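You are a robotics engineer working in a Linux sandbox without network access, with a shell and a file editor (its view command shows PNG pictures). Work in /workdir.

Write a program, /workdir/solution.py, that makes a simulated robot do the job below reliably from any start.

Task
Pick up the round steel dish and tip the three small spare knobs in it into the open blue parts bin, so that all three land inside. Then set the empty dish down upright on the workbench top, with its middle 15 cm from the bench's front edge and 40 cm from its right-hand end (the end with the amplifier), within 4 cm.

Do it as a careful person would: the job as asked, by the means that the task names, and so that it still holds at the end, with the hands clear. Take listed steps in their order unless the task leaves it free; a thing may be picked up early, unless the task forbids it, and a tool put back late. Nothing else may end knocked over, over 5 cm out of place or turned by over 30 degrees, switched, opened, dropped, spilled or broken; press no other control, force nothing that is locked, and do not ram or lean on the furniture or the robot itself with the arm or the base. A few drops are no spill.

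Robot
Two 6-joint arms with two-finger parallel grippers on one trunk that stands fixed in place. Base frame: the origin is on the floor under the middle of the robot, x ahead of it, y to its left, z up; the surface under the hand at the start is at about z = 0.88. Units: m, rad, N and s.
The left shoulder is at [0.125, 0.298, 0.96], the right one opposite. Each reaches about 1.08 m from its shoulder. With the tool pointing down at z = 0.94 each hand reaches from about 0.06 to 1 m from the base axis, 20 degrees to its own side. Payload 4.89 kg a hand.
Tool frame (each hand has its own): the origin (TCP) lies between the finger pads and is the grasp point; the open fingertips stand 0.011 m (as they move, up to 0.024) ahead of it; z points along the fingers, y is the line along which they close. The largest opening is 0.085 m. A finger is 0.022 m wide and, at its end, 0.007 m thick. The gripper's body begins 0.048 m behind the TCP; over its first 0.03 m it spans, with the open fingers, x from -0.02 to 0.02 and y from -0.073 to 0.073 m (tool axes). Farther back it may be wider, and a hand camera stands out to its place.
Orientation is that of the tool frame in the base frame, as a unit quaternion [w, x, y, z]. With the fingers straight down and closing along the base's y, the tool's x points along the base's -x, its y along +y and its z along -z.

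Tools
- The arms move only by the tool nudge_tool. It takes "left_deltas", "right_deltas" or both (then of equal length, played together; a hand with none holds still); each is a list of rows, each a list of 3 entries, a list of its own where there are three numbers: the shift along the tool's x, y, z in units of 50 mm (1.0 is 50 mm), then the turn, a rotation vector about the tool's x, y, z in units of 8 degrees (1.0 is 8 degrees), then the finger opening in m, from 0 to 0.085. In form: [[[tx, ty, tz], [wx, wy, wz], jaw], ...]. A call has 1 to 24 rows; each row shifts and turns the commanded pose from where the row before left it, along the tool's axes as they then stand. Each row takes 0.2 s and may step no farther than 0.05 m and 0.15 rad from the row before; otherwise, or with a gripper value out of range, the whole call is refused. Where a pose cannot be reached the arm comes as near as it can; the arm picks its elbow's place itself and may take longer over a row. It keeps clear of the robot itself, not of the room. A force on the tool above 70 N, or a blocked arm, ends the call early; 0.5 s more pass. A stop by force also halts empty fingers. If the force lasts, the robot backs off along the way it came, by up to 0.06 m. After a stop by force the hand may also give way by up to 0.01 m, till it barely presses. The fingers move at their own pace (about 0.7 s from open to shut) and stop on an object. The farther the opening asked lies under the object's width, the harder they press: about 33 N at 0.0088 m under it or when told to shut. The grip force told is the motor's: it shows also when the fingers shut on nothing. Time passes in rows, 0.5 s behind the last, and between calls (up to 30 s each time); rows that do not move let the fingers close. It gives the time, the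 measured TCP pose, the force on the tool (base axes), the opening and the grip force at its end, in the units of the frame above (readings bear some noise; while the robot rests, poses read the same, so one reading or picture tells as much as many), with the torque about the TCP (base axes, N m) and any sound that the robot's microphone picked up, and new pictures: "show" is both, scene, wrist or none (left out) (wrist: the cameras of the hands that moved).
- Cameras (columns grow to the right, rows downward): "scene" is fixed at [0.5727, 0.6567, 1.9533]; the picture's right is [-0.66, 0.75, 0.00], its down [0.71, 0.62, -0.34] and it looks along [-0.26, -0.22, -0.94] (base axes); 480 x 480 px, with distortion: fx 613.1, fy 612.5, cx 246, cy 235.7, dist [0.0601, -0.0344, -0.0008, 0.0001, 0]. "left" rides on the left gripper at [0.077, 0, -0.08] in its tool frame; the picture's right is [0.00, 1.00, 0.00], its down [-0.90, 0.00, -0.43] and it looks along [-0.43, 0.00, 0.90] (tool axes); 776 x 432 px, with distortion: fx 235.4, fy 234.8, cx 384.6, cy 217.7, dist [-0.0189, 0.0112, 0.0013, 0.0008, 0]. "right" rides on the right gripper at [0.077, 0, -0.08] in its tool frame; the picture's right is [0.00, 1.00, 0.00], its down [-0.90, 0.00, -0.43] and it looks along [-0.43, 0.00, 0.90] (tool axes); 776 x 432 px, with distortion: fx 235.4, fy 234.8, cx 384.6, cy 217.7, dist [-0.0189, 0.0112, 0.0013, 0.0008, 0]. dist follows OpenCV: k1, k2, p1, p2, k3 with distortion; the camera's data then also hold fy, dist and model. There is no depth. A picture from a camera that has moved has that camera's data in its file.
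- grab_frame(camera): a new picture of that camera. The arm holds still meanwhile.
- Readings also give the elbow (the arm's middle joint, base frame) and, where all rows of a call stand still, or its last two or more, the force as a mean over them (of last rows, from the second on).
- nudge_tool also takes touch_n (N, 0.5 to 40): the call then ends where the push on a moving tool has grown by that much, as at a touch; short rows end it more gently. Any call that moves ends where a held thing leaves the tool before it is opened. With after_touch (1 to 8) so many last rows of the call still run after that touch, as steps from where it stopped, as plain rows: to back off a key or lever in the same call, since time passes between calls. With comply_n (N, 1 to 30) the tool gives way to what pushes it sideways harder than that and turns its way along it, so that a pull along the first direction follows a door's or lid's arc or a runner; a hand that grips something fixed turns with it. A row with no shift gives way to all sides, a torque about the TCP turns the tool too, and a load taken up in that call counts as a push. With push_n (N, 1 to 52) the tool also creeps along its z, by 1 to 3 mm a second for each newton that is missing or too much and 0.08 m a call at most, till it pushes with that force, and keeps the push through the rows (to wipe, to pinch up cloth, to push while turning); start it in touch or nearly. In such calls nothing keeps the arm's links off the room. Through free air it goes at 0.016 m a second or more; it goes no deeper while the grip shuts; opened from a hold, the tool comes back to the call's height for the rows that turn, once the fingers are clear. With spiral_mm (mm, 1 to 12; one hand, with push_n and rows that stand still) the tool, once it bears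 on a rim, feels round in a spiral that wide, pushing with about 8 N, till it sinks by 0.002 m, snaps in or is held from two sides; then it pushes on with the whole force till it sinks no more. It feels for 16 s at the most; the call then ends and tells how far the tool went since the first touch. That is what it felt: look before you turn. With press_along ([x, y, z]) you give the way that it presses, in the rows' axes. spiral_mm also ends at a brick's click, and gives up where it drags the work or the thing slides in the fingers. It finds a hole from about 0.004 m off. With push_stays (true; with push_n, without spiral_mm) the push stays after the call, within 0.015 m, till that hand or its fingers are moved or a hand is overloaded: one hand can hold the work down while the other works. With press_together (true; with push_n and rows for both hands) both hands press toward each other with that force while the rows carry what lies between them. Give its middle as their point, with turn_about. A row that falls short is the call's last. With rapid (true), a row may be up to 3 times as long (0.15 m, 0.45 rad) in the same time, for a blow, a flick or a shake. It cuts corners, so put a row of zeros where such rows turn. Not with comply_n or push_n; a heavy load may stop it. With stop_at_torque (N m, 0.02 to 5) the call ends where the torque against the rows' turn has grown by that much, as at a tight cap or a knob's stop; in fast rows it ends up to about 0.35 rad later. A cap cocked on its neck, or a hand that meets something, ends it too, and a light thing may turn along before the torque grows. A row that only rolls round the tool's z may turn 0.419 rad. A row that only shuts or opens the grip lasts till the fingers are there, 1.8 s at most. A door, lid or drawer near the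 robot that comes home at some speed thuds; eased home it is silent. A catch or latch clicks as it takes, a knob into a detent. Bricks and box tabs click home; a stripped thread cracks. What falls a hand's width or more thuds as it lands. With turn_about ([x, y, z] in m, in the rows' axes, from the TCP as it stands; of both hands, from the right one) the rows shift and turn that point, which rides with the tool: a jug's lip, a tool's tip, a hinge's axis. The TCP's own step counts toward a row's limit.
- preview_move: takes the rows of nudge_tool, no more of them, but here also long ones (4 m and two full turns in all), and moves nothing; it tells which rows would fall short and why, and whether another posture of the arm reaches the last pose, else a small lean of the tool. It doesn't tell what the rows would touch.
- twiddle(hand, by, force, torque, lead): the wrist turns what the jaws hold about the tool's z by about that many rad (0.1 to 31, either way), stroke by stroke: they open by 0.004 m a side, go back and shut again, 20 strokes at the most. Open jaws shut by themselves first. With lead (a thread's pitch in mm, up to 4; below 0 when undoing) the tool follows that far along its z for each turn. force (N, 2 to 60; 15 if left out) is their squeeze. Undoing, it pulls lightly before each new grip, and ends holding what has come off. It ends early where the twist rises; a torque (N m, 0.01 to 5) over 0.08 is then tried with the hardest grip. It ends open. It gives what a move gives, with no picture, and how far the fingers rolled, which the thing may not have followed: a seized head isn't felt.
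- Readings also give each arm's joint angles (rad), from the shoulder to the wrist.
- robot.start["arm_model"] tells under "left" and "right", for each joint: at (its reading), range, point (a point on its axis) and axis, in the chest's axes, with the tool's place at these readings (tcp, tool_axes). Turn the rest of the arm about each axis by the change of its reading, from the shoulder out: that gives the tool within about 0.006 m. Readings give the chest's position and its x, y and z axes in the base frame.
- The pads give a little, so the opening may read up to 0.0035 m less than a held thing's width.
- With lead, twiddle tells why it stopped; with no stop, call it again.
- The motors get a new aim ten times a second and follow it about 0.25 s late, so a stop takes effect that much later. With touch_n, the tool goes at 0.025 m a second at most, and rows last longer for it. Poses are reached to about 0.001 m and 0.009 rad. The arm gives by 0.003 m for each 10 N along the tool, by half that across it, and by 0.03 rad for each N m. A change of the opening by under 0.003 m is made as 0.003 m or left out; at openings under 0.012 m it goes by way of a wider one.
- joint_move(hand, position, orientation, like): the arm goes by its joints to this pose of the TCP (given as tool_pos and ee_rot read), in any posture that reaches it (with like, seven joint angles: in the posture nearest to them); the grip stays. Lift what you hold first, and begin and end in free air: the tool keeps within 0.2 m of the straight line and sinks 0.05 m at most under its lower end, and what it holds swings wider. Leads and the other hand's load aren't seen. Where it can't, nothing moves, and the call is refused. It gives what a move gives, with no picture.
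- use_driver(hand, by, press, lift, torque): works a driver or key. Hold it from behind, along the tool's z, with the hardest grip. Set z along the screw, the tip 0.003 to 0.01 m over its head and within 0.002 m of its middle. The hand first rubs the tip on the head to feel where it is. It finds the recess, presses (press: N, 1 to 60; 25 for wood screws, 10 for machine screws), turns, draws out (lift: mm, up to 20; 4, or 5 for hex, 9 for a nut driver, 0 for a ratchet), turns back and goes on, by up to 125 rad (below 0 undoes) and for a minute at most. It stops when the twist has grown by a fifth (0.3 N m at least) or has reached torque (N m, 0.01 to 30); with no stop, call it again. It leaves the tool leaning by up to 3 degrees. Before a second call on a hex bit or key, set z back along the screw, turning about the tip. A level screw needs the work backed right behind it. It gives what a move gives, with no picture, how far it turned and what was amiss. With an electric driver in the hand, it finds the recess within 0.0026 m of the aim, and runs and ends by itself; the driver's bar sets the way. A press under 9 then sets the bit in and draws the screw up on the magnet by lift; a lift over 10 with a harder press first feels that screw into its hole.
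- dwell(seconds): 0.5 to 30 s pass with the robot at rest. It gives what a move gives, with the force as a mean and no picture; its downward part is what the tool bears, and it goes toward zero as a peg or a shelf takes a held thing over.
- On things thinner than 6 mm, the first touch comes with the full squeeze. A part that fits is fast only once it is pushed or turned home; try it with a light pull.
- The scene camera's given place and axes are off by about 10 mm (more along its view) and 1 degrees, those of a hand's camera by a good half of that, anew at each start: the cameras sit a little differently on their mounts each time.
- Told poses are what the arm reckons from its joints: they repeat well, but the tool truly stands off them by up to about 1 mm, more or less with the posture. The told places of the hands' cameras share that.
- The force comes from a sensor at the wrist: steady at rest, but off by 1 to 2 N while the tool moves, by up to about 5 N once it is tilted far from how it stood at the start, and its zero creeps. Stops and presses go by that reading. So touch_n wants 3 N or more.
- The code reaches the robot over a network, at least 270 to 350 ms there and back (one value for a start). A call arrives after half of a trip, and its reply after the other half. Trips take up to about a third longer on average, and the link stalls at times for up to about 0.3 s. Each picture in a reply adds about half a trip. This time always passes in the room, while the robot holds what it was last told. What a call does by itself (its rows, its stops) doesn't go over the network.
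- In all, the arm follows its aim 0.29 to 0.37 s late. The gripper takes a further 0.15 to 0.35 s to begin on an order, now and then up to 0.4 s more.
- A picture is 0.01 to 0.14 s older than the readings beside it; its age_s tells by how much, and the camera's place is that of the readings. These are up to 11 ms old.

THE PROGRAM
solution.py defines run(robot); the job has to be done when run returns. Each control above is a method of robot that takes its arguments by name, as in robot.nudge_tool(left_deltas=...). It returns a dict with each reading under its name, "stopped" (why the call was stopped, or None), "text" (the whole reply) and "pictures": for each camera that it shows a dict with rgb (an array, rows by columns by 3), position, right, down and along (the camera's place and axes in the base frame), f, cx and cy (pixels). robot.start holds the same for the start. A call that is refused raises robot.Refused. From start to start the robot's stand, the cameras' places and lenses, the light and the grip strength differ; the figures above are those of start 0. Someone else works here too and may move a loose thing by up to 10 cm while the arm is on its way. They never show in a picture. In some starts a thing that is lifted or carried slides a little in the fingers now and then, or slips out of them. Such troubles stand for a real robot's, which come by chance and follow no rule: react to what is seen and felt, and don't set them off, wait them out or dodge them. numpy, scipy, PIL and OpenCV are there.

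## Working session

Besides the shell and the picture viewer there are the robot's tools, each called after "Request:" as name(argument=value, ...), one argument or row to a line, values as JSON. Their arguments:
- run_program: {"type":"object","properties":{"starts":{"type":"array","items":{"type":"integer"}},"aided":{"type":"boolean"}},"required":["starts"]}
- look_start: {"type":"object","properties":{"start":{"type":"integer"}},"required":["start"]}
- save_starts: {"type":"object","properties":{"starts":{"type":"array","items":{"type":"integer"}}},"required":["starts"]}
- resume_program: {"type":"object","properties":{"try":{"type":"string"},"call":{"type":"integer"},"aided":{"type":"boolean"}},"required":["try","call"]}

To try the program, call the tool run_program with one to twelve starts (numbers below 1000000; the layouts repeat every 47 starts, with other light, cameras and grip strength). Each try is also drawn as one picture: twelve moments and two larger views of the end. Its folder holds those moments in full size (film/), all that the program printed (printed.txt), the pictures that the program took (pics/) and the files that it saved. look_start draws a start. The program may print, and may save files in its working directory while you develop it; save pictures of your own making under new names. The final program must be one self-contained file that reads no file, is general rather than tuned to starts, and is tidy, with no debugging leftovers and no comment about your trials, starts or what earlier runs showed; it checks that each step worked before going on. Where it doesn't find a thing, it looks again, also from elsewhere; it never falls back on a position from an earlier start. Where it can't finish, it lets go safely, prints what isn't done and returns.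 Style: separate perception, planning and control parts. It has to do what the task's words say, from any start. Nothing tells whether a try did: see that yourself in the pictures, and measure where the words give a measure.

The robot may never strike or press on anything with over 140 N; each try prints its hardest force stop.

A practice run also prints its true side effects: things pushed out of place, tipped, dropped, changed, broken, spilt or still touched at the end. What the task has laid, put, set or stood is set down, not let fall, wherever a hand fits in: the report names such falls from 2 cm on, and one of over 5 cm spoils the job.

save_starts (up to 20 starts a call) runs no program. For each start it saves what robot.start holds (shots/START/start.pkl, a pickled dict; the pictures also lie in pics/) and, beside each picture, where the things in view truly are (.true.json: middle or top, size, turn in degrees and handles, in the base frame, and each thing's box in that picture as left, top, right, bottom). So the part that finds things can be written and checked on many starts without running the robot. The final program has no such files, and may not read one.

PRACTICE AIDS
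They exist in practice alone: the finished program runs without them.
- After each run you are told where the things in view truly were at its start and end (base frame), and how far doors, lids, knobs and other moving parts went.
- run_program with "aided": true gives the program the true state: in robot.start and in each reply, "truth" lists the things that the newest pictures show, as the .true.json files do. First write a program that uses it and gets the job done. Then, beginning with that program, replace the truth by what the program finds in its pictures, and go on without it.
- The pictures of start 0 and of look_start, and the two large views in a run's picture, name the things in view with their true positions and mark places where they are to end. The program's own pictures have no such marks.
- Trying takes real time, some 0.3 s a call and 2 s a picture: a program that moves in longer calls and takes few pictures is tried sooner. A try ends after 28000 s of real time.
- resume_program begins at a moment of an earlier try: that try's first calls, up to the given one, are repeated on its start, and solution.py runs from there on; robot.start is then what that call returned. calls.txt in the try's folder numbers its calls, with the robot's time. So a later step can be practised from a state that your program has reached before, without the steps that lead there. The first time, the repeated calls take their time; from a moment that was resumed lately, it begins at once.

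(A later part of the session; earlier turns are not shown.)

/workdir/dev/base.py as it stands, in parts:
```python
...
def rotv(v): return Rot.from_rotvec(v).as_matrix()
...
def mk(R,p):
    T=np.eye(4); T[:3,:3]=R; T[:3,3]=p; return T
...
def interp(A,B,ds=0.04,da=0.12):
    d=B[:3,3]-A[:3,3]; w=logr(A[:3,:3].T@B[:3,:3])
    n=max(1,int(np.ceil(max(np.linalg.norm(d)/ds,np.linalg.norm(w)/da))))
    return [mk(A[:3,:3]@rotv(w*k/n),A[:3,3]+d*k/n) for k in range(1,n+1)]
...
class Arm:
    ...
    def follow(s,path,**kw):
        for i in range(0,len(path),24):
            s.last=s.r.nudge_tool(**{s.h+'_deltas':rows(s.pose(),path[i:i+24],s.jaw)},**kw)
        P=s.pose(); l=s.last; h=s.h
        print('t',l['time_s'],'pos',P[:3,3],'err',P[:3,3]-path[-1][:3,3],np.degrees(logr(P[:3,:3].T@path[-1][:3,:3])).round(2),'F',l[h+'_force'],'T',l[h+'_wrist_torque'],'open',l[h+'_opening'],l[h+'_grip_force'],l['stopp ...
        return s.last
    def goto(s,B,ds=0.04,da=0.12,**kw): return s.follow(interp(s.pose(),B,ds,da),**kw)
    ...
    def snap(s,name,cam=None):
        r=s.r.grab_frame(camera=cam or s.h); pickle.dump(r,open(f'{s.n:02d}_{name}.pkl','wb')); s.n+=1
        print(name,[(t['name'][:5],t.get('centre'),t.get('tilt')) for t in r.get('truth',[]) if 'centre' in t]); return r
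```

```bash
cd /workdir; for s in 0 3 5; do echo START $s; cut -c1-170 runs/004_start$s/printed.txt | awk '/====/{n=0} {n++; if(n==1||n==4||n==5||n==6||n==7||n==12||n==13) print}' | head -21; done
```

```text
START 0
==== lean 20 depth 0.002
t 7.2 pos [0.3679 0.4501 0.9199] err [ 0.0001 -0.0001  0.0001] [0.01 0.01 0.08] F [0.8, 0.0, -0.1] T [0.04, 0.06, 0.09] open 0.0027 28.2 None
      dish [0.439, 0.45, 0.901] 0 [0.88, 0.923]
t 9.5 pos [0.3683 0.4502 0.946 ] err [0.0001 0.0002 0.0009] [-0.11 -0.09 -0.07] F [-0.1, -0.7, -4.3] T [0.09, 0.14, 0.07] open 0.0027 28.7 None
      dish [0.44, 0.45, 0.927] 0 [0.905, 0.949]
       [0.2, -0.13, -4.24] [0.04, 0.22, 0.06] 0.0027 28.8
      dish [0.439, 0.45, 0.927] 0 [0.905, 0.948]
==== lean 25 depth 0.002
t 34.2 pos [0.3686 0.4494 0.9204] err [0.0004 0.001  0.    ] [ 0.24 -0.08  0.02] F [0.3, 0.1, -1.2] T [0.0, 0.18, 0.05] open 0.0027 29.0 None
      dish [0.442, 0.45, 0.907] 5 [0.88, 0.934]
t 37.4 pos [0.3685 0.4484 0.9449] err [ 0.0002 -0.0006 -0.0003] [-0.16  0.07  0.32] F [0.4, 0.3, -4.4] T [-0.02, 0.2, 0.05] open 0.0027 28.7 None
      dish [0.442, 0.45, 0.932] 5 [0.904, 0.96]
       [0.49, 0.09, -4.38] [-0.01, 0.22, 0.04] 0.0027 28.4
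      dish [0.442, 0.45, 0.932] 5 [0.904, 0.96]
==== lean 20 depth -0.004
t 60.8 pos [0.3693 0.4497 0.9261] err [0.0001 0.     0.0001] [ 0.08  0.08 -0.01] F [0.8, -0.2, -0.8] T [0.02, 0.05, 0.03] open 0.0027 28.9 None
      dish [0.443, 0.45, 0.901] 0 [0.88, 0.922]
t 62.9 pos [0.3688 0.4508 0.9509] err [-0.0003  0.0008  0.0001] [ 0.05 -0.07  0.09] F [0.0, -0.5, -4.2] T [0.08, 0.17, 0.05] open 0.0027 28.5 None
      dish [0.442, 0.451, 0.926] 1 [0.904, 0.948]
       [0.01, -0.16, -4.26] [0.01, 0.13, 0.03] 0.0027 28.2
      dish [0.442, 0.451, 0.926] 1 [0.904, 0.947]
START 3
==== lean 20 depth 0.002
t 7.0 pos [0.3686 0.5003 0.9199] err [ 0.0001 -0.0001 -0.0001] [ 0.08  0.08 -0.01] F [1.1, -0.8, 1.2] T [0.04, 0.11, 0.04] open 0.0028 23.3 None
      dish [0.44, 0.5, 0.901] 0 [0.88, 0.922]
t 9.2 pos [0.3677 0.5    0.945 ] err [-0.0005  0.     -0.0001] [ 0.46  0.   -0.  ] F [0.3, 0.0, -3.1] T [-0.05, 0.28, -0.01] open 0.0028 23.8 None
      dish [0.439, 0.5, 0.926] 0 [0.904, 0.947]
       [0.36, -0.18, -3.21] [-0.03, 0.31, -0.01] 0.0028 23.0
      dish [0.439, 0.5, 0.926] 0 [0.904, 0.947]
==== lean 25 depth 0.002
t 33.5 pos [0.3688 0.4993 0.9204] err [0.0004 0.0015 0.0004] [ 0.43  0.08 -0.02] F [1.7, -0.3, 0.7] T [-0.01, 0.53, 0.0] open 0.0028 23.7 None
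      dish [0.442, 0.501, 0.907] 5 [0.88, 0.934]
t 36.5 pos [0.3679 0.4985 0.9453] err [-0.0004 -0.0005  0.0001] [-0.24  0.08 -0.02] F [0.6, -0.3, -2.5] T [-0.02, 0.37, 0.02] open 0.0028 23.8 None
      dish [0.441, 0.5, 0.933] 5 [0.905, 0.961]
       [0.47, 0.03, -2.46] [-0.06, 0.33, -0.01] 0.0028 23.4
      dish [0.441, 0.5, 0.933] 5 [0.905, 0.961]
==== lean 20 depth -0.004
t 60.1 pos [0.3692 0.5011 0.9247] err [ 0.0001  0.0002 -0.0008] [-0.09  0.25  0.04] F [1.3, 0.2, 1.3] T [-0.05, 0.25, 0.01] open 0.0028 23.3 None
      dish [0.442, 0.5, 0.901] 0 [0.88, 0.923]
t 62.2 pos [0.369  0.5011 0.9512] err [-0.0001  0.0001  0.0004] [ 0.05  0.07 -0.09] F [1.2, -0.3, -3.2] T [0.0, 0.4, 0.0] open 0.0028 23.6 None
      dish [0.442, 0.5, 0.927] 0 [0.906, 0.948]
       [1.15, -0.15, -3.23] [-0.03, 0.4, -0.01] 0.0028 24.1
      dish [0.442, 0.501, 0.927] 0 [0.906, 0.948]
START 5
==== lean 20 depth 0.002
t 7.1 pos [0.3682 0.4505 0.9207] err [ 0.0002  0.0003 -0.0002] [ 0.16  0.16 -0.03] F [0.2, -0.8, 0.9] T [0.12, 0.17, 0.0] open 0.0029 39.1 None
      dish [0.44, 0.45, 0.901] 0 [0.88, 0.923]
t 9.5 pos [0.3675 0.4503 0.9447] err [-0.0007  0.0003 -0.0004] [-0.04  0.19  0.13] F [0.2, -0.2, -2.7] T [0.05, 0.26, -0.04] open 0.0029 39.0 None
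      dish [0.439, 0.45, 0.925] 0 [0.904, 0.947]
       [0.04, -0.17, -2.78] [0.06, 0.23, -0.03] 0.0029 39.4
      dish [0.439, 0.45, 0.925] 0 [0.904, 0.947]
==== lean 25 depth 0.002
t 34.2 pos [0.3681 0.4483 0.92  ] err [ 0.0004  0.0008 -0.0003] [ 0.24  0.08 -0.02] F [-0.5, -0.6, 0.8] T [0.08, 0.2, 0.02] open 0.0029 39.1 None
      dish [0.441, 0.45, 0.906] 5 [0.878, 0.933]
t 36.6 pos [0.3682 0.4478 0.9464] err [-0.0001 -0.0002  0.0012] [ 0.01 -0.11  0.27] F [0.1, -0.9, -2.8] T [0.16, 0.27, 0.03] open 0.0029 39.5 None
      dish [0.441, 0.45, 0.933] 5 [0.905, 0.961]
       [0.23, -0.74, -2.98] [0.09, 0.26, 0.0] 0.0029 39.4
      dish [0.441, 0.45, 0.933] 5 [0.905, 0.961]
==== lean 20 depth -0.004
t 60.9 pos [0.3708 0.4486 0.9267] err [-0.0002 -0.0001  0.    ] [ 0.17 -0.01 -0.08] F [0.1, -1.9, 0.6] T [0.16, 0.19, -0.01] open 0.0029 39.2 None
      dish [0.444, 0.45, 0.901] 0 [0.88, 0.922]
t 63.3 pos [0.3706 0.4497 0.95  ] err [-0.0005  0.0007 -0.0008] [-0.03  0.2   0.21] F [-0.2, -0.7, -2.9] T [0.09, 0.19, 0.0] open 0.0029 38.7 None
      dish [0.446, 0.451, 0.92] 0 [0.899, 0.942]
       [-0.26, -0.45, -2.92] [0.15, 0.18, 0.04] 0.0029 39.3
      dish [0.446, 0.451, 0.92] 0 [0.898, 0.942]
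```

```bash
cd /workdir; mkdir -p src; cat > src/p1_geometry.py <<'E'
import numpy as np
import cv2
from scipy import ndimage, optimize
from scipy.spatial.transform import Rotation

# Sizes of the things, in metres.
BENCH_Z = 0.88
DISH_RADIUS, DISH_HEIGHT = 0.074, 0.042
DISH_FLOOR_RADIUS, DISH_DEPTH = 0.0615, 0.028
DISH_FLARE = np.radians(20)
BIN_LENGTH, BIN_WIDTH, BIN_HEIGHT, BIN_LOW_END = 0.235, 0.15, 0.125, 0.07
KNOB_RADIUS, KNOB_HEIGHT = 0.0125, 0.014
RIM_Z = BENCH_Z + DISH_HEIGHT

UP = np.array([0.0, 0.0, 1.0])


def unit(v):
    return v / np.maximum(np.linalg.norm(v, axis=-1, keepdims=True), 1e-9)


def dot(a, b):
    return np.sum(a * b, axis=-1)


def heading(angle):
    """Level unit vector(s) at an angle from the base's x axis."""
    return np.stack([np.cos(angle), np.sin(angle), np.zeros_like(angle, float)], axis=-1)


def wrap(angle):
    return (angle + np.pi) % (2 * np.pi) - np.pi


def turn(rotvec):
    rotvec = np.asarray(rotvec, float)
    return Rotation.from_rotvec(rotvec.reshape(-1, 3)).as_matrix().reshape(rotvec.shape + (3,))


def rotvec_of(rotation):
    return Rotation.from_matrix(rotation).as_rotvec()


def pose(rotation, position):
    """4x4 pose(s) from rotation matrices and positions."""
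    shape = np.broadcast_shapes(np.shape(rotation)[:-2], np.shape(position)[:-1])
    result = np.zeros(shape + (4, 4))
    result[..., :3, :3], result[..., :3, 3], result[..., 3, 3] = rotation, position, 1
    return result


def shifted(frame, shift):
    return pose(frame[..., :3, :3], frame[..., :3, 3] + shift)


def place(frame, points):
    """Points (n, 3) given in the frame(s), in the parent frame."""
    return points @ np.swapaxes(frame[..., :3, :3], -1, -2) + frame[..., None, :3, 3]


def ring(radius, z, count):
    return radius * heading(np.arange(count) * 2 * np.pi / count) + z * UP


def between(start, end, step=0.04, angle=0.12, eased=False):
    """Poses along the straight way from start (left out) to end."""
    shift = end[:3, 3] - start[:3, 3]
    spin = rotvec_of(start[:3, :3].T @ end[:3, :3])
    length = max(np.linalg.norm(shift) / step, np.linalg.norm(spin) / angle)
    count = max(1, int(np.ceil(length * (1.5 if eased else 1.0))))
    s = np.arange(1, count + 1)[:, None] / count
    if eased:
        s = s * s * (3 - 2 * s)
    return pose(start[:3, :3] @ turn(s * spin), start[:3, 3] + s * shift)


def through(start, waypoints, **steps):
    """Poses along straight ways from start through all the waypoints."""
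    legs = zip([start, *waypoints[:-1]], waypoints)
    return np.concatenate([between(a, b, **steps) for a, b in legs])
E
cat > src/p3_kin.py <<'E'


class ArmModel:
    """Closed-form inverse kinematics of one arm, in the posture that it starts in."""

    JOINTS = [0, 1, 3, 4, 5, 6]

    def __init__(self, start, hand):
        model = start["arm_model"][hand]
        chest = np.array(start["chest position"])
        point = np.array(model["point"])[self.JOINTS] + chest
        axis = unit(np.array(model["axis"])[self.JOINTS])
        tool = pose(np.array(model["tool_axes"]).T, np.array(model["tcp"]) + chest)
        self.at = np.array(model["at"])[self.JOINTS]
        self.range = np.array(model["range"])[self.JOINTS]
        self.base, normal = point[0], axis[1]
        self.hand_length = dot(tool[:3, 3] - point[4], tool[:3, 2])
        wrist = tool[:3, 3] - self.hand_length * tool[:3, 2]
        flat = point - np.outer(point @ normal, normal)
        self.upper = np.linalg.norm(flat[2] - flat[1])
        self.fore = np.linalg.norm(flat[3] - flat[2])
        self.offset = dot(wrist - self.base, normal)
        self.wrist_length = np.linalg.norm(wrist - point[4])
        link = unit(wrist - point[4])
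        self.shoulder_side = np.sign(np.cross(wrist - self.base, normal)[2])
        self.wrist_side = np.sign(dot(link, np.cross(normal, tool[:3, 2])))
        self.signs = np.sign([axis[0, 2], 1, dot(axis[2], normal), dot(axis[3], normal),
                              dot(axis[4], link), dot(axis[5], tool[:3, 2])])
        self.zero = self._solve(tool)[0]

    def _solve(self, tools):
        """Angles between the links, the joints' places, and the reach left over."""
        def angle(a, b, about):
            return np.arctan2(dot(np.cross(a, b), about), dot(a, b))

        z = tools[..., :3, 2]
        wrist = tools[..., :3, 3] - self.hand_length * z
        out = wrist - self.base
        radius = np.hypot(out[..., 0], out[..., 1])
        bearing = np.arctan2(out[..., 1], out[..., 0]) + self.shoulder_side * np.arccos(
            np.clip(self.offset / radius, -1, 1))
        normal = heading(bearing)
        link = self.wrist_side * unit(np.cross(normal, z))
        knuckle = wrist - self.wrist_length * link
        forearm_end = knuckle - self.offset * normal
        span = np.linalg.norm(forearm_end - self.base, axis=-1)[..., None]
        along = (forearm_end - self.base) / span
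        near = (span ** 2 + self.upper ** 2 - self.fore ** 2) / (2 * span)
        rise = np.sqrt(np.maximum(self.upper ** 2 - near ** 2, 0))
        elbow = self.base + near * along + rise * self.shoulder_side * np.cross(along, normal)
        upper, fore = elbow - self.base, forearm_end - elbow
        angles = np.stack([bearing, angle(UP, upper, normal), angle(upper, fore, normal),
                           angle(fore, link, normal), angle(normal, z, link),
                           angle(link, tools[..., :3, 0], z)], axis=-1)
        joints = dict(elbow=elbow, forearm_end=forearm_end, knuckle=knuckle, wrist=wrist,
                      normal=normal, link=link)
        return angles, joints, self.upper + self.fore - span[..., 0]

    def solve(self, tools):
        """Joint readings within the ranges, the joints' places and the reach left over."""
        angles, joints, spare = self._solve(tools)
        middle = self.range.mean(axis=1)
        return middle + wrap(self.at + self.signs * (angles - self.zero) - middle), joints, spare
E
cat > dev/t1.py <<'E'
import pickle,re
exec(open('src/p1_geometry.py').read()); exec(open('src/p3_kin.py').read())
np.set_printoptions(precision=3,suppress=True)
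def pose_of(r, hand):
    w,x,y,z=r[hand+'_ee_rot']; return pose(Rotation.from_quat([x,y,z,w]).as_matrix(),r[hand+'_tool_pos'])
d0=pickle.load(open('shots/0/start.pkl','rb'))
for h in ('left','right'):
    m=ArmModel(d0,h); print({k:v for k,v in vars(m).items() if k!='range'})
    for s in (0,1,3,14):
        d=pickle.load(open(f'shots/{s}/start.pkl','rb'))
        q,j,sp=m.solve(pose_of(d,h)); print(q,np.array(d[h+'_joint angles'])[m.JOINTS],j['elbow'],d[h+'_elbow'],sp)
m=ArmModel(d0,'left')
d={'left_ee_rot':[-0.092, 0.701, -0.7, 0.092],'left_tool_pos':[0.368,0.4505,1.0356]}
print(m.solve(pose_of(d,'left'))[0],'[-0.695, -0.724, 0.0, 2.37, 1.854, 1.407, 0.895]')
E
python3 dev/t1.py; grep -m3 ee_rot runs/003_start0/printed.txt; tail -30 runs/003_start0/printed.txt | grep left_ee
```

```text
{'at': array([-0.494, -0.411,  1.458,  1.047,  1.573, -0.493]), 'base': array([0.06, 0.42, 0.96]), 'hand_length': np.float64(0.2420846800000002), 'upper': np.float64(0.4250313667574971), 'fore': np.float64(0.39202707467995546), 'offset': np.float64(-0.13403133211097806), 'wrist_length': np.float64(0.10000668972506781), 'shoulder_side': np.float64(1.0), 'wrist_side': np.float64(-1.0), 'signs': array([-1.,  1.,  1., -1.,  1., -1.]), 'zero': array([ 2.065, -0.411,  1.458,  0.524, -1.569, -2.648])}
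[-0.493 -0.411  1.458  1.046  1.573 -0.493] [-0.494 -0.412  1.457  1.047  1.573 -0.494] [-0.09  0.34  1.35] [-0.0861, 0.333, 1.3501] 0.20722007844566637
[ 0.313 -0.251  1.309  1.058  1.571  0.312] [ 0.312 -0.251  1.309  1.058  1.571  0.312] [-0.04   0.452  1.372] [-0.0431, 0.4459, 1.3722] 0.16853679889798667
[-0.159 -0.567  1.363  0.796  1.571 -0.159] [-0.159 -0.567  1.363  0.796  1.571 -0.159] [-0.165  0.384  1.319] [-0.1639, 0.3769, 1.319] 0.18214941102185445
[ 0.424 -0.18   1.413  1.233  1.571  0.424] [ 0.424 -0.18   1.412  1.234  1.571  0.426] [-0.009  0.451  1.378] [-0.0119, 0.445, 1.378] 0.19507749984260658
{'at': array([0.753, 0.236, 0.984, 1.221, 1.571, 0.753]), 'base': array([ 0.06, -0.42,  0.96]), 'hand_length': np.float64(0.24204241999999998), 'upper': np.float64(0.4250026726917089), 'fore': np.float64(0.39200300979112845), 'offset': np.float64(0.13402216143745477), 'wrist_length': np.float64(0.09993516631176212), 'shoulder_side': np.float64(1.0), 'wrist_side': np.float64(-1.0), 'signs': array([ 1.,  1.,  1., -1., -1.,  1.]), 'zero': array([ 2.324,  0.236,  0.984,  0.35 , -1.571, -2.388])}
[0.753 0.237 0.984 1.22  1.571 0.753] [0.752 0.236 0.984 1.22  1.571 0.754] [ 0.133 -0.352  1.373] [0.1281, -0.3469, 1.3731] 0.09667956530088428
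[ 0.333 -0.21   1.236  1.026  1.571  0.333] [ 0.333 -0.209  1.236  1.026  1.571  0.333] [-0.024 -0.449  1.376] [-0.0259, -0.4419, 1.3762] 0.1507636219742926
[0.662 0.115 1.129 1.244 1.571 0.662] [0.661 0.115 1.129 1.244 1.571 0.661] [ 0.098 -0.39   1.382] [0.094, -0.3841, 1.3821] 0.1265825953412797
[ 0.203 -0.161  1.399  1.238  1.571  0.205] [ 0.204 -0.161  1.398  1.237  1.571  0.204] [-0.007 -0.434  1.38 ] [-0.0079, -0.4269, 1.3801] 0.19154469206428826
[-0.696 -0.722  2.368  1.849  1.405  0.893] [-0.695, -0.724, 0.0, 2.37, 1.854, 1.407, 0.895]
left_ee_rot: [-0.222, -0.001, 0.975, -0.001]
right_ee_rot: [0.0, 0.0, 1.0, 0.0]
left_ee_rot: [0.1, -0.7, 0.7, -0.097]
left_ee_rot: [-0.094, 0.701, -0.7, 0.092]
```

```bash
cd /workdir; cat > dev/t2.py <<'E'
import pickle,re,time
exec(open('src/p1_geometry.py').read()); exec(open('src/p3_kin.py').read())
np.set_printoptions(precision=3,suppress=True,linewidth=200)
d0=pickle.load(open('shots/0/start.pkl','rb'))
m=ArmModel(d0,'left')
def grip(flip):
    z=-(np.cos(DISH_FLARE)*UP+np.sin(DISH_FLARE)*np.array([1.,0,0])); x=np.array([0,flip,0.])
    return pose(np.column_stack([x,np.cross(z,x),z]),np.array([0.0725,0,0])+0.002*z)
al=np.radians(np.arange(0,121,10))
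for name,b,yaw in (('A',[0.45,0.70],90),('B',[0.45,0.75],90),('C',[0.955,0.177],45),('D',[0.884,0.177],45)):
    print(name,' psi rel. u:',' '.join(f'{p:4d}' for p in range(-180,180,15)))
    for phi in (180,150,-150,120,-120,90,-90):
      for flip in (1,-1):
        row=[]
        for psi in range(-180,180,15):
            ps=np.radians(psi+yaw); p=heading(ps)
            R=turn(al[:,None]*np.cross(UP,p))@turn(UP*(ps-np.radians(phi)))
            lip=np.array([*b,1.0])+UP*np.interp(al,[0,1.4],[0.07,0])[:,None]
            D=pose(R,lip-R@(DISH_RADIUS*heading(np.radians(phi))))
            T=D@grip(flip); q,j,sp=m.solve(T)
            cam=place(T,np.array([[0.077,0,-0.09]]))[:,0]
            low=min(j['wrist'][:,2].min()-0.07,j['knuckle'][:,2].min()-0.07,j['forearm_end'][:,2].min()-0.06,cam[:,2].min()-0.035)
            lim=np.minimum(q-m.range[:,0],m.range[:,1]-q).min()
            if sp.min()<0.015: row.append('   r')
            elif np.abs(np.sin(q[:,4])).min()<0.3: row.append('   s')
            elif np.abs(np.diff(q,axis=0)).max()>0.8 or lim<0.05: row.append('   j')
            else: row.append(f'{int((low-0.88)*100):4d}')
        print(f'   {phi:5d} {flip:2d}   ',' '.join(row))
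E
python3 dev/t2.py
```

```text
A  psi rel. u: -180 -165 -150 -135 -120 -105  -90  -75  -60  -45  -30  -15    0   15   30   45   60   75   90  105  120  135  150  165
     180  1       5    s    s   13   13   13   13    r    r    r    r   13   13   13    j    j    j    j    s    s    j    j    3    3
     180 -1       5    s    s    j    j    j    j    r    r    r    r   13   13   13   13   13   13   13    s    s    j    j    3    3
     150  1       j    s    s    s   11   11   11   11    r    r    r    r    j    j    j    j    j    j    s    s    s    j    j    j
     150 -1       j    s    s    s    j   11   11   11    r    r    r    r   11   11   11   11   11   11    s    s    s    j    j    j
    -150  1       s    s   11   11   11   11    r    r    r    r   11   11   11   11   11   11    j    s    s    j    j    j    2    j
    -150 -1       s    s    j    j    j    j    r    r    r    r   11   11   11   11   11   11   11    s    s    j    j    j    2    j
     120  1       j    j    s    s    j    6    6    6    6    r    r    r    j    j    j    j    j    j    s    s    s    j    j    j
     120 -1       j    j    s    s    6    6    6    6    6    r    r    r    6    6    6    6    6    6    s    s    s    j    j    j
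    -120  1       s    s    6    6    6    r    r    r    r    6    6    6    6    6    6    6    s    s    s    j    j    j    j    s
    -120 -1       s    s    j    j    j    r    r    r    r    j    6    6    6    6    6    6    s    s    s    j    j    j    j    s
      90  1       j    j    s    s    j    j    j    j    j    j    j    j    j    j    j    j    j    j    s    s    s    j    j    j
      90 -1       j    j    s    s    0    0    0    0    0    0    0    0    0    0    0    0    0    0    s    s    s    j    j    j
     -90  1       s    s    0    0    0    0    0    0    0    0    0    0    0    0    0    0    s    s    j    j    j    j    j    s
     -90 -1       s    s    j    j    j    j    j    j    j    j    j    j    j    j    j    j    s    s    j    j    j    j    j    s
B  psi rel. u: -180 -165 -150 -135 -120 -105  -90  -75  -60  -45  -30  -15    0   15   30   45   60   75   90  105  120  135  150  165
     180  1       4    s    s   13   13   13    r    r    r    r    r    r   13   13    j    j    j    j    s    s    j    j    3    3
     180 -1       4    s    s    j    j    j    r    r    r    r    r    r   13   13   13   13   13   13    s    s    j    j    3    3
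     150  1       2    j    s    s   11   11   11    r    r    r    r    r    r    j    j    j    j    j    s    s    s    j    j    j
     150 -1       2    j    s    s    j   11   11    r    r    r    r    r    r   11   11   11   11   11    s    s    s    j    j    j
    -150  1       s    s    s   11   11    r    r    r    r    r    r   11   11   11   11   11    j    s    s    j    j    j    2    2
    -150 -1       s    s    s    j    j    r    r    r    r    r    r   11   11   11   11   11   11    s    s    j    j    j    2    2
     120  1       j    j    s    s    j    6    6    6    r    r    r    r    r    r    j    j    j    j    s    s    s    j    j    j
     120 -1       j    j    s    s    6    6    6    6    r    r    r    r    r    r    6    6    6    6    s    s    s    j    j    j
    -120  1       s    s    6    6    r    r    r    r    r    r    6    6    6    6    6    6    s    s    j    j    j    j    j    j
    -120 -1       s    s    j    j    r    r    r    r    r    r    6    6    6    6    6    6    s    s    j    j    j    j    j    j
      90  1       j    j    j    s    s    j    j    j    j    r    r    r    r    r    j    j    j    j    s    s    s    j    j    j
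      90 -1       j    j    j    s    s    0    0    0    0    r    r    r    r    r    0    0    0    0    s    s    s    j    j    j
     -90  1       s    s    0    0    r    r    r    r    r    0    0    0    0    0    0    0    s    s    j    j    j    j    j    j
     -90 -1       s    s    j    j    r    r    r    r    r    j    j    j    j    j    j    j    s    s    j    j    j    j    j    j
C  psi rel. u: -180 -165 -150 -135 -120 -105  -90  -75  -60  -45  -30  -15    0   15   30   45   60   75   90  105  120  135  150  165
     180  1       r    r    r    r    r    r    r    r    r    r    r    r    r    r    r    r    r    r    r    r    r    r    r    r
     180 -1       r    r    r    r    r    r    r    r    r    r    r    r    r    r    r    r    r    r    r    r    r    r    r    r
     150  1       r    r    r    r    r    r    r    r    r    r    r    r    r    r    r    r    r    r    r    r    r    r    r    r
     150 -1       r    r    r    r    r    r    r    r    r    r    r    r    r    r    r    r    r    r    r    r    r    r    r    r
    -150  1       r    r    r    r    r    r    r    r    r    r    r    r    r    r    r    r    r    r    r    r    r    r    r    r
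    -150 -1       r    r    r    r    r    r    r    r    r    r    r    r    r    r    r    r    r    r    r    r    r    r    r    r
     120  1       r    r    r    r    r    r    r    r    r    r    r    r    r    r    r    r    r    r    r    r    r    r    r    r
     120 -1       r    r    r    r    r    r    r    r    r    r    r    r    r    r    r    r    r    r    r    r    r    r    r    r
    -120  1       r    r    r    r    r    r    r    r    r    r    r    r    r    r    r    r    r    r    r    r    r    r    r    r
    -120 -1       r    r    r    r    r    r    r    r    r    r    r    r    r    r    r    r    r    r    r    r    r    r    r    r
      90  1      -8    r    r    r    r    r    r    r    r    r    r    r    r    r    r    r    r    r    r    r    r    r    r    r
      90 -1       j    r    r    r    r    r    r    r    r    r    r    r    r    r    r    r    r    r    r    r    r    r    r    r
     -90  1       r    r    r    r    r    r    r    r    r    r    r    r    r    r    r    r    j    r    r    r    r    r    r    r
     -90 -1       r    r    r    r    r    r    r    r    r    r    r    r    r    r    r    r   -6    r    r    r    r    r    r    r
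D  psi rel. u: -180 -165 -150 -135 -120 -105  -90  -75  -60  -45  -30  -15    0   15   30   45   60   75   90  105  120  135  150  165
     180  1       r    r    r    r    r    r    r    r    r    r    r    r    r    r    r    r    r    r    r    r    r    r    r    r
     180 -1       r    r    r    r    r    r    r    r    r    r    r    r    r    r    r    r    r    r    r    r    r    r    r    r
     150  1       r    r    r    r    r    r    r    r    r    r    r    r    r    r    r    r    r    r    r    r    r    r    r    r
     150 -1       r    r    r    r    r    r    r    r    r    r    r    r    r    r    r    r    r    r    r    r    r    r    r    r
    -150  1       r    r    r    r    r    r    r    r    r    r    r    r    r    r    r    r    r    r    r    r    r    r    r    r
    -150 -1       r    r    r    r    r    r    r    r    r    r    r    r    r    r    r    r    r    r    r    r    r    r    r    r
     120  1      -2    0    r    r    r    r    r    r    r    r    r    r    r    r    r    r    r    r    r    r    r    r    r    r
     120 -1       j    j    r    r    r    r    r    r    r    r    r    r    r    r    r    r    r    r    r    r    r    r    r    r
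    -120  1       r    r    r    r    r    r    r    r    r    r    r    r    r    r    r    s    r    r    r    r    r    r    r    r
    -120 -1       r    r    r    r    r    r    r    r    r    r    r    r    r    r    r    s    r    r    r    r    r    r    r    r
      90  1      -8   -6    r    r    r    r    r    r    r    r    r    r    r    r    r    r    r    r    r    r    r    r    r   -8
      90 -1       j    j    r    r    r    r    r    r    r    r    r    r    r    r    r    r    r    r    r    r    r    r    r    j
     -90  1       r    r    r    r    r    r    r    r    r    r    r    r    r    r    r    s    j    j    r    r    r    r    r    r
     -90 -1       r    r    r    r    r    r    r    r    r    r    r    r    r    r    r    s   -6   -8    r    r    r    r    r    r
```

```bash
cd /workdir; cat > dev/exp3.py <<'E'
def tr(a,tag=''):
    r=a.r.grab_frame(camera='scene')
    print('     ',tag,[(t['name'][:5],t.get('centre'),t.get('tilt'),t['yaw']) for t in r['truth'] if 'knob' in t['name'] or 'dish' in t['name']]); return r
def grip(flip):
    fl=np.radians(20); UP=np.array([0,0,1.])
    z=-(np.cos(fl)*UP+np.sin(fl)*np.array([1.,0,0])); x=np.array([0,flip,0.])
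    return mk(np.column_stack([x,np.cross(z,x),z]),np.array([0.0725,0,0])+0.002*z)
def hd(a): return np.array([np.cos(a),np.sin(a),0])
def run(robot):
    UP=np.array([0,0,1.])
    T={t['name']:t for t in robot.start['truth']}
    c=np.array(T['steel parts dish']['centre']); b=np.array(T['knob bin']['centre'])
    a=Arm(robot,'left')
    phi=np.radians(PHI); ps=np.radians(90+PSI); G=grip(FLIP)
    D0=mk(rotv(UP*(ps-phi)),[c[0],c[1],0.922]); g=D0@G; z=g[:3,2]
    a.jaw=0.03
    a.goto(mk(g[:3,:3],g[:3,3]-z*0.06)); a.goto(g,ds=0.02); a.grip(0); tr(a)
    def at(al):
        al=np.radians(al); R=rotv(al*np.cross(UP,hd(ps)))@D0[:3,:3]
        lip=np.array([b[0],b[1]-0.03,0])+UP*np.interp(al,[0,1.4],[1.07,LIPZ])
        return mk(R,lip-R@(0.074*hd(phi)))@G
    for h in (0.05,0.1,0.148):
        a.goto(mk(g[:3,:3],g[:3,3]+UP*h),ds=0.02); tr(a)
    a.goto(at(0),ds=0.025); tr(a); a.snap('lvl')
    prev=0
    for al in (30,60,75,85,90,95,100,105,110,115,120):
        a.follow([at(x) for x in np.linspace(prev,al,int(np.ceil((al-prev)/4))+1)[1:]]); prev=al; tr(a,al)
        if 'sound' in a.last['text']: print([l for l in a.last['text'].split('\n') if 'sound' in l])
        if al in (60,90,100,120): a.snap(f'tilt{al}')
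    a.follow([at(x) for x in np.linspace(120,0,25)[1:]]); tr(a); a.snap('back')
    a.goto(mk(g[:3,:3],g[:3,3]+UP*0.148-[0,0.21,0])); a.goto(mk(g[:3,:3],g[:3,3]+UP*0.02-[0,0.21,0])); a.goto(mk(g[:3,:3],g[:3,3]-UP*0.01-[0,0.21,0]),ds=0.005,touch_n=5); tr(a)
    a.grip(0.03); P=a.pose(); P[:3,3]-=z*0.08; a.goto(P); tr(a)
E
(cat dev/base.py; echo "PHI=180;PSI=0;FLIP=-1;LIPZ=1.0"; cat dev/exp3.py) > solution.py
```

```text
(no output)
```

Request:
run_program(
  starts=[0,3],
  aided=true,
)

```text
start 0: the program crashed; ended at 56 s after 46 calls; force stops 0; side effects: parts dish is still touched; picture: runs/005_start0/film.png
truly, at the start (base frame, m): steel parts dish middle [0.44, 0.45, 0.901], turned -90.0 degrees; knob bin middle [0.45, 0.7, 0.942], turned 0.0 degrees; white spare knob middle [0.44, 0.475, 0.901], turned -90.0 degrees; black spare knob middle [0.46, 0.43, 0.901], turned -90.0 degrees; cream spare knob middle [0.42, 0.43, 0.901], turned -90.0 degrees; workbench top top [0.735, 0.56, 0.88], turned -90.0 degrees
truly, at the end (base frame, m): steel parts dish middle [0.442, 0.328, 1.035], turned -92.0 degrees; knob bin middle [0.45, 0.7, 0.942], turned 0.0 degrees; white spare knob middle [0.505, 0.608, 0.895], turned 30.0 degrees; black spare knob middle [0.504, 0.684, 0.891], turned -112.0 degrees; cream spare knob middle [0.466, 0.689, 0.891], turned -70.0 degrees; spare guitar neck middle [0.628, 0.291, 0.89], turned -90.0 degrees; soft cleaning sponge middle [0.81, 0.215, 0.895]; sanding block middle [0.81, 0.09, 0.895], turned -10.0 degrees; white scratchplate middle [0.802, 0.43, 0.881], turned -90.0 degrees; green nine-volt battery middle [0.691, 0.578, 0.888], turned -75.0 degrees; brown spare knob middle [0.459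, 0.665, 0.891], turned -73.0 degrees
truly, parts that move: battery test key slides from 0 (shut) to 2 (open) mm: -0 at the start, -0 to -0 on the way, -0 at the end
, -0.01] open 0.0053 31.7 None
       [('steel', [0.449, 0.597, 1.042], 1, -91.0), ('knob ', [0.45, 0.7, 0.942], 0, 0.0), ('white', [0.505, 0.608, 0.895], 99, 30.0), ('black', [0.504, 0.684, 0.891], 0, -112.0), ('cream', [0.466, 0.689, 0.891], 0, -70.0), ('brown', [0.459, 0.665, 0.891], 0, -73.0), ('gold ', [0.45, 0.75, 0.891], 0, -90.0)]
back [('steel', [0.449, 0.597, 1.042], 1), ('knob ', [0.45, 0.7, 0.942], 0), ('white', [0.505, 0.608, 0.895], 99), ('black', [0.504, 0.684, 0.891], 0), ('cream', [0.466, 0.689, 0.891], 0), ('brown', [0.459, 0.665, 0.891], 0), ('gold ', [0.45, 0.75, 0.891], 0), ('green', [0.691, 0.578, 0.888], 0), ('spare', [0.628, 0.291, 0.89], 0), ('blue ', [0.61, 0.809, 0.881], 0), ('batte', [0.772, 0.655, 0.909], None), ('wire ', [0.682, 0.79, 0.882], 0), ('red p', [0.614, 0.845, 0.881], 0), ('white', [0.802, 0.43, 0.881], 0), ('batte', [0.79, 0.69, 0.893], 0)]
t 52.9 pos [0.4422 0.2549 1.0652] err [ 0.0022  0.0867 -0.0029] [ 0.39  0.13 -0.09] F [0.1, -0.3, -3.0] T [-0.18, 0.0, -0.03] open 0.0053 31.0 None
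t 54.0 pos [0.4422 0.2537 1.064 ] err [0.0022 0.0855 0.1239] [ 0.39  0.13 -0.09] F [0.3, -0.2, -3.2] T [-0.15, 0.02, -0.01] open 0.0053 31.1 None
Traceback (most recent call last):
  File "solution.py", line 66, in run
    a.goto(mk(g[:3,:3],g[:3,3]+UP*0.148-[0,0.21,0])); a.goto(mk(g[:3,:3],g[:3,3]+UP*0.02-[0,0.21,0])); a.goto(mk(g[:3,:3],g[:3,3]-UP*0.01-[0,0.21,0]),ds=0.005,touch_n=5); tr(a)
                                                                                                       ~~~~~~^^^^^^^^^^^^^^^^^^^^^^^^^^^^^^^^^^^^^^^^^^^^^^^^^^^^^^^^^^^^
  File "solution.py", line 29, in goto
    def goto(s,B,ds=0.04,da=0.12,**kw): return s.follow(interp(s.pose(),B,ds,da),**kw)
                                               ~~~~~~~~^^^^^^^^^^^^^^^^^^^^^^^^^^^^^^^
  File "solution.py", line 25, in follow
    s.last=s.r.nudge_tool(**{s.h+'_deltas':rows(s.pose(),path[i:i+24],s.jaw)},**kw)
           ~~~~~~~~~~~~~~^^^^^^^^^^^^^^^^^^^^^^^^^^^^^^^^^^^^^^^^^^^^^^^^^^^^^^^^^^
Refused: row 1 steps farther than a row can; nothing moved

start 3: the program ran to its end; ended at 61 s after 49 calls; force stops 0; side effects: none; picture: runs/005_start3/film.png
truly, at the start (base frame, m): steel parts dish middle [0.44, 0.5, 0.901], turned -90.0 degrees; knob bin middle [0.45, 0.75, 0.942], turned 0.0 degrees; white spare knob middle [0.44, 0.525, 0.901], turned -90.0 degrees; black spare knob middle [0.46, 0.48, 0.901], turned -90.0 degrees; cream spare knob middle [0.42, 0.48, 0.901], turned -90.0 degrees; workbench top top [0.735, 0.61, 0.88], turned -90.0 degrees
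truly, at the end (base frame, m): steel parts dish middle [0.44, 0.293, 0.901], turned -101.0 degrees; knob bin middle [0.45, 0.75, 0.942], turned 0.0 degrees; white spare knob middle [0.491, 0.715, 0.895], turned -12.0 degrees; black spare knob middle [0.483, 0.755, 0.895], turned 26.0 degrees; cream spare knob middle [0.48, 0.816, 0.891], turned -67.0 degrees; workbench top top [0.735, 0.61, 0.88], turned -90.0 degrees; spare guitar neck middle [0.628, 0.341, 0.89], turned -90.0 degrees; sanding block middle [0.81, 0.14, 0.895], turned -10.0 degrees; soft cleaning sponge middle [0.81, 0.265, 0.895]; rosewood offcut middle [0.77, 0.0, 0.886], turned -85.0 degrees
truly, parts that move: second bench drawer slides from 0 (shut) to 360 (open) mm: 0 at the start, 0 to 0 on the way, 0 at the end; battery test key slides from 0 (shut) to 2 (open) mm: -0 at the start, -0 to -0 on the way, -0 at the end
84], 0), ('green', [0.691, 0.628, 0.888], 0), ('guita', [0.715, 0.956, 0.887], 90), ('batte', [0.772, 0.705, 0.909], None), ('batte', [0.79, 0.74, 0.893], 0)]
t 49.6 pos [0.4498 0.5731 1.0694] err [-0.0002 -0.0011  0.0013] [-0.55  0.11  0.02] F [0.1, -0.8, -2.9] T [-0.11, 0.05, 0.01] open 0.0039 24.5 None
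       [('steel', [0.45, 0.646, 1.045], 6, -97.0), ('knob ', [0.45, 0.75, 0.942], 0, 0.0), ('white', [0.491, 0.715, 0.895], 99, -12.0), ('black', [0.483, 0.755, 0.895], 99, 26.0), ('cream', [0.48, 0.816, 0.891], 0, -67.0), ('brown', [0.45, 0.72, 0.891], 0, -90.0), ('gold ', [0.45, 0.8, 0.891], 0, -90.0)]
back [('steel', [0.45, 0.646, 1.045], 6), ('knob ', [0.45, 0.75, 0.942], 0), ('white', [0.491, 0.715, 0.895], 99), ('black', [0.483, 0.755, 0.895], 99), ('cream', [0.48, 0.816, 0.891], 0), ('brown', [0.45, 0.72, 0.891], 0), ('gold ', [0.45, 0.8, 0.891], 0), ('green', [0.691, 0.628, 0.888], 0), ('spare', [0.628, 0.341, 0.89], 0), ('blue ', [0.61, 0.859, 0.881], 0), ('batte', [0.772, 0.705, 0.909], None), ('wire ', [0.682, 0.84, 0.882], 0), ('red p', [0.614, 0.895, 0.881], 0), ('white', [0.802, 0.48, 0.881], 0), ('batte', [0.79, 0.74, 0.893], 0)]
t 53.5 pos [0.4398 0.2184 1.0664] err [-0.0002  0.0002 -0.0017] [ 0.51 -0.23 -0.04] F [-0.1, -1.2, -2.5] T [-0.09, 0.02, -0.01] open 0.0028 23.8 None
t 55.2 pos [0.4402 0.2179 0.9405] err [ 0.0002 -0.0003  0.0004] [-0.08  0.09  0.13] F [-0.2, -0.3, -2.0] T [-0.22, 0.01, 0.0] open 0.0028 23.2 None
t 56.8 pos [0.4407 0.2174 0.9354] err [ 0.0007 -0.0008  0.0253] [0.04 0.09 0.13] F [-0.6, -0.4, -1.9] T [-0.05, -0.11, -0.03] open 0.0028 23.9 stopped in row 4 (left hand): the force on the tool changed by as much as was asked; the commanded pose now lies on the row's line, as far along as the tool got
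       [('steel', [0.442, 0.293, 0.904], 4, -101.0), ('knob ', [0.45, 0.75, 0.942], 0, 0.0), ('white', [0.491, 0.715, 0.895], 99, -12.0), ('black', [0.483, 0.755, 0.895], 99, 26.0), ('cream', [0.48, 0.816, 0.891], 0, -67.0)]
t 59.1 pos [0.4403 0.2181 0.9353] err [-0.0004  0.0007 -0.0001] [0. 0. 0.] F [-0.6, -1.2, 0.0] T [0.16, -0.05, -0.02] open 0.0299 0.1 None
t 60.7 pos [0.4397 0.1911 1.0106] err [-0.0006  0.0004  0.0001] [-0.23 -0.19 -0.27] F [0.0, -0.3, 0.6] T [0.02, 0.03, -0.01] open 0.0299 0.0 None
       [('steel', [0.44, 0.293, 0.901], 0, -101.0), ('knob ', [0.45, 0.75, 0.942], 0, 0.0), ('white', [0.491, 0.715, 0.895], 99, -12.0), ('black', [0.483, 0.755, 0.895], 99, 26.0), ('cream', [0.48, 0.816, 0.891], 0, -67.0)]
```

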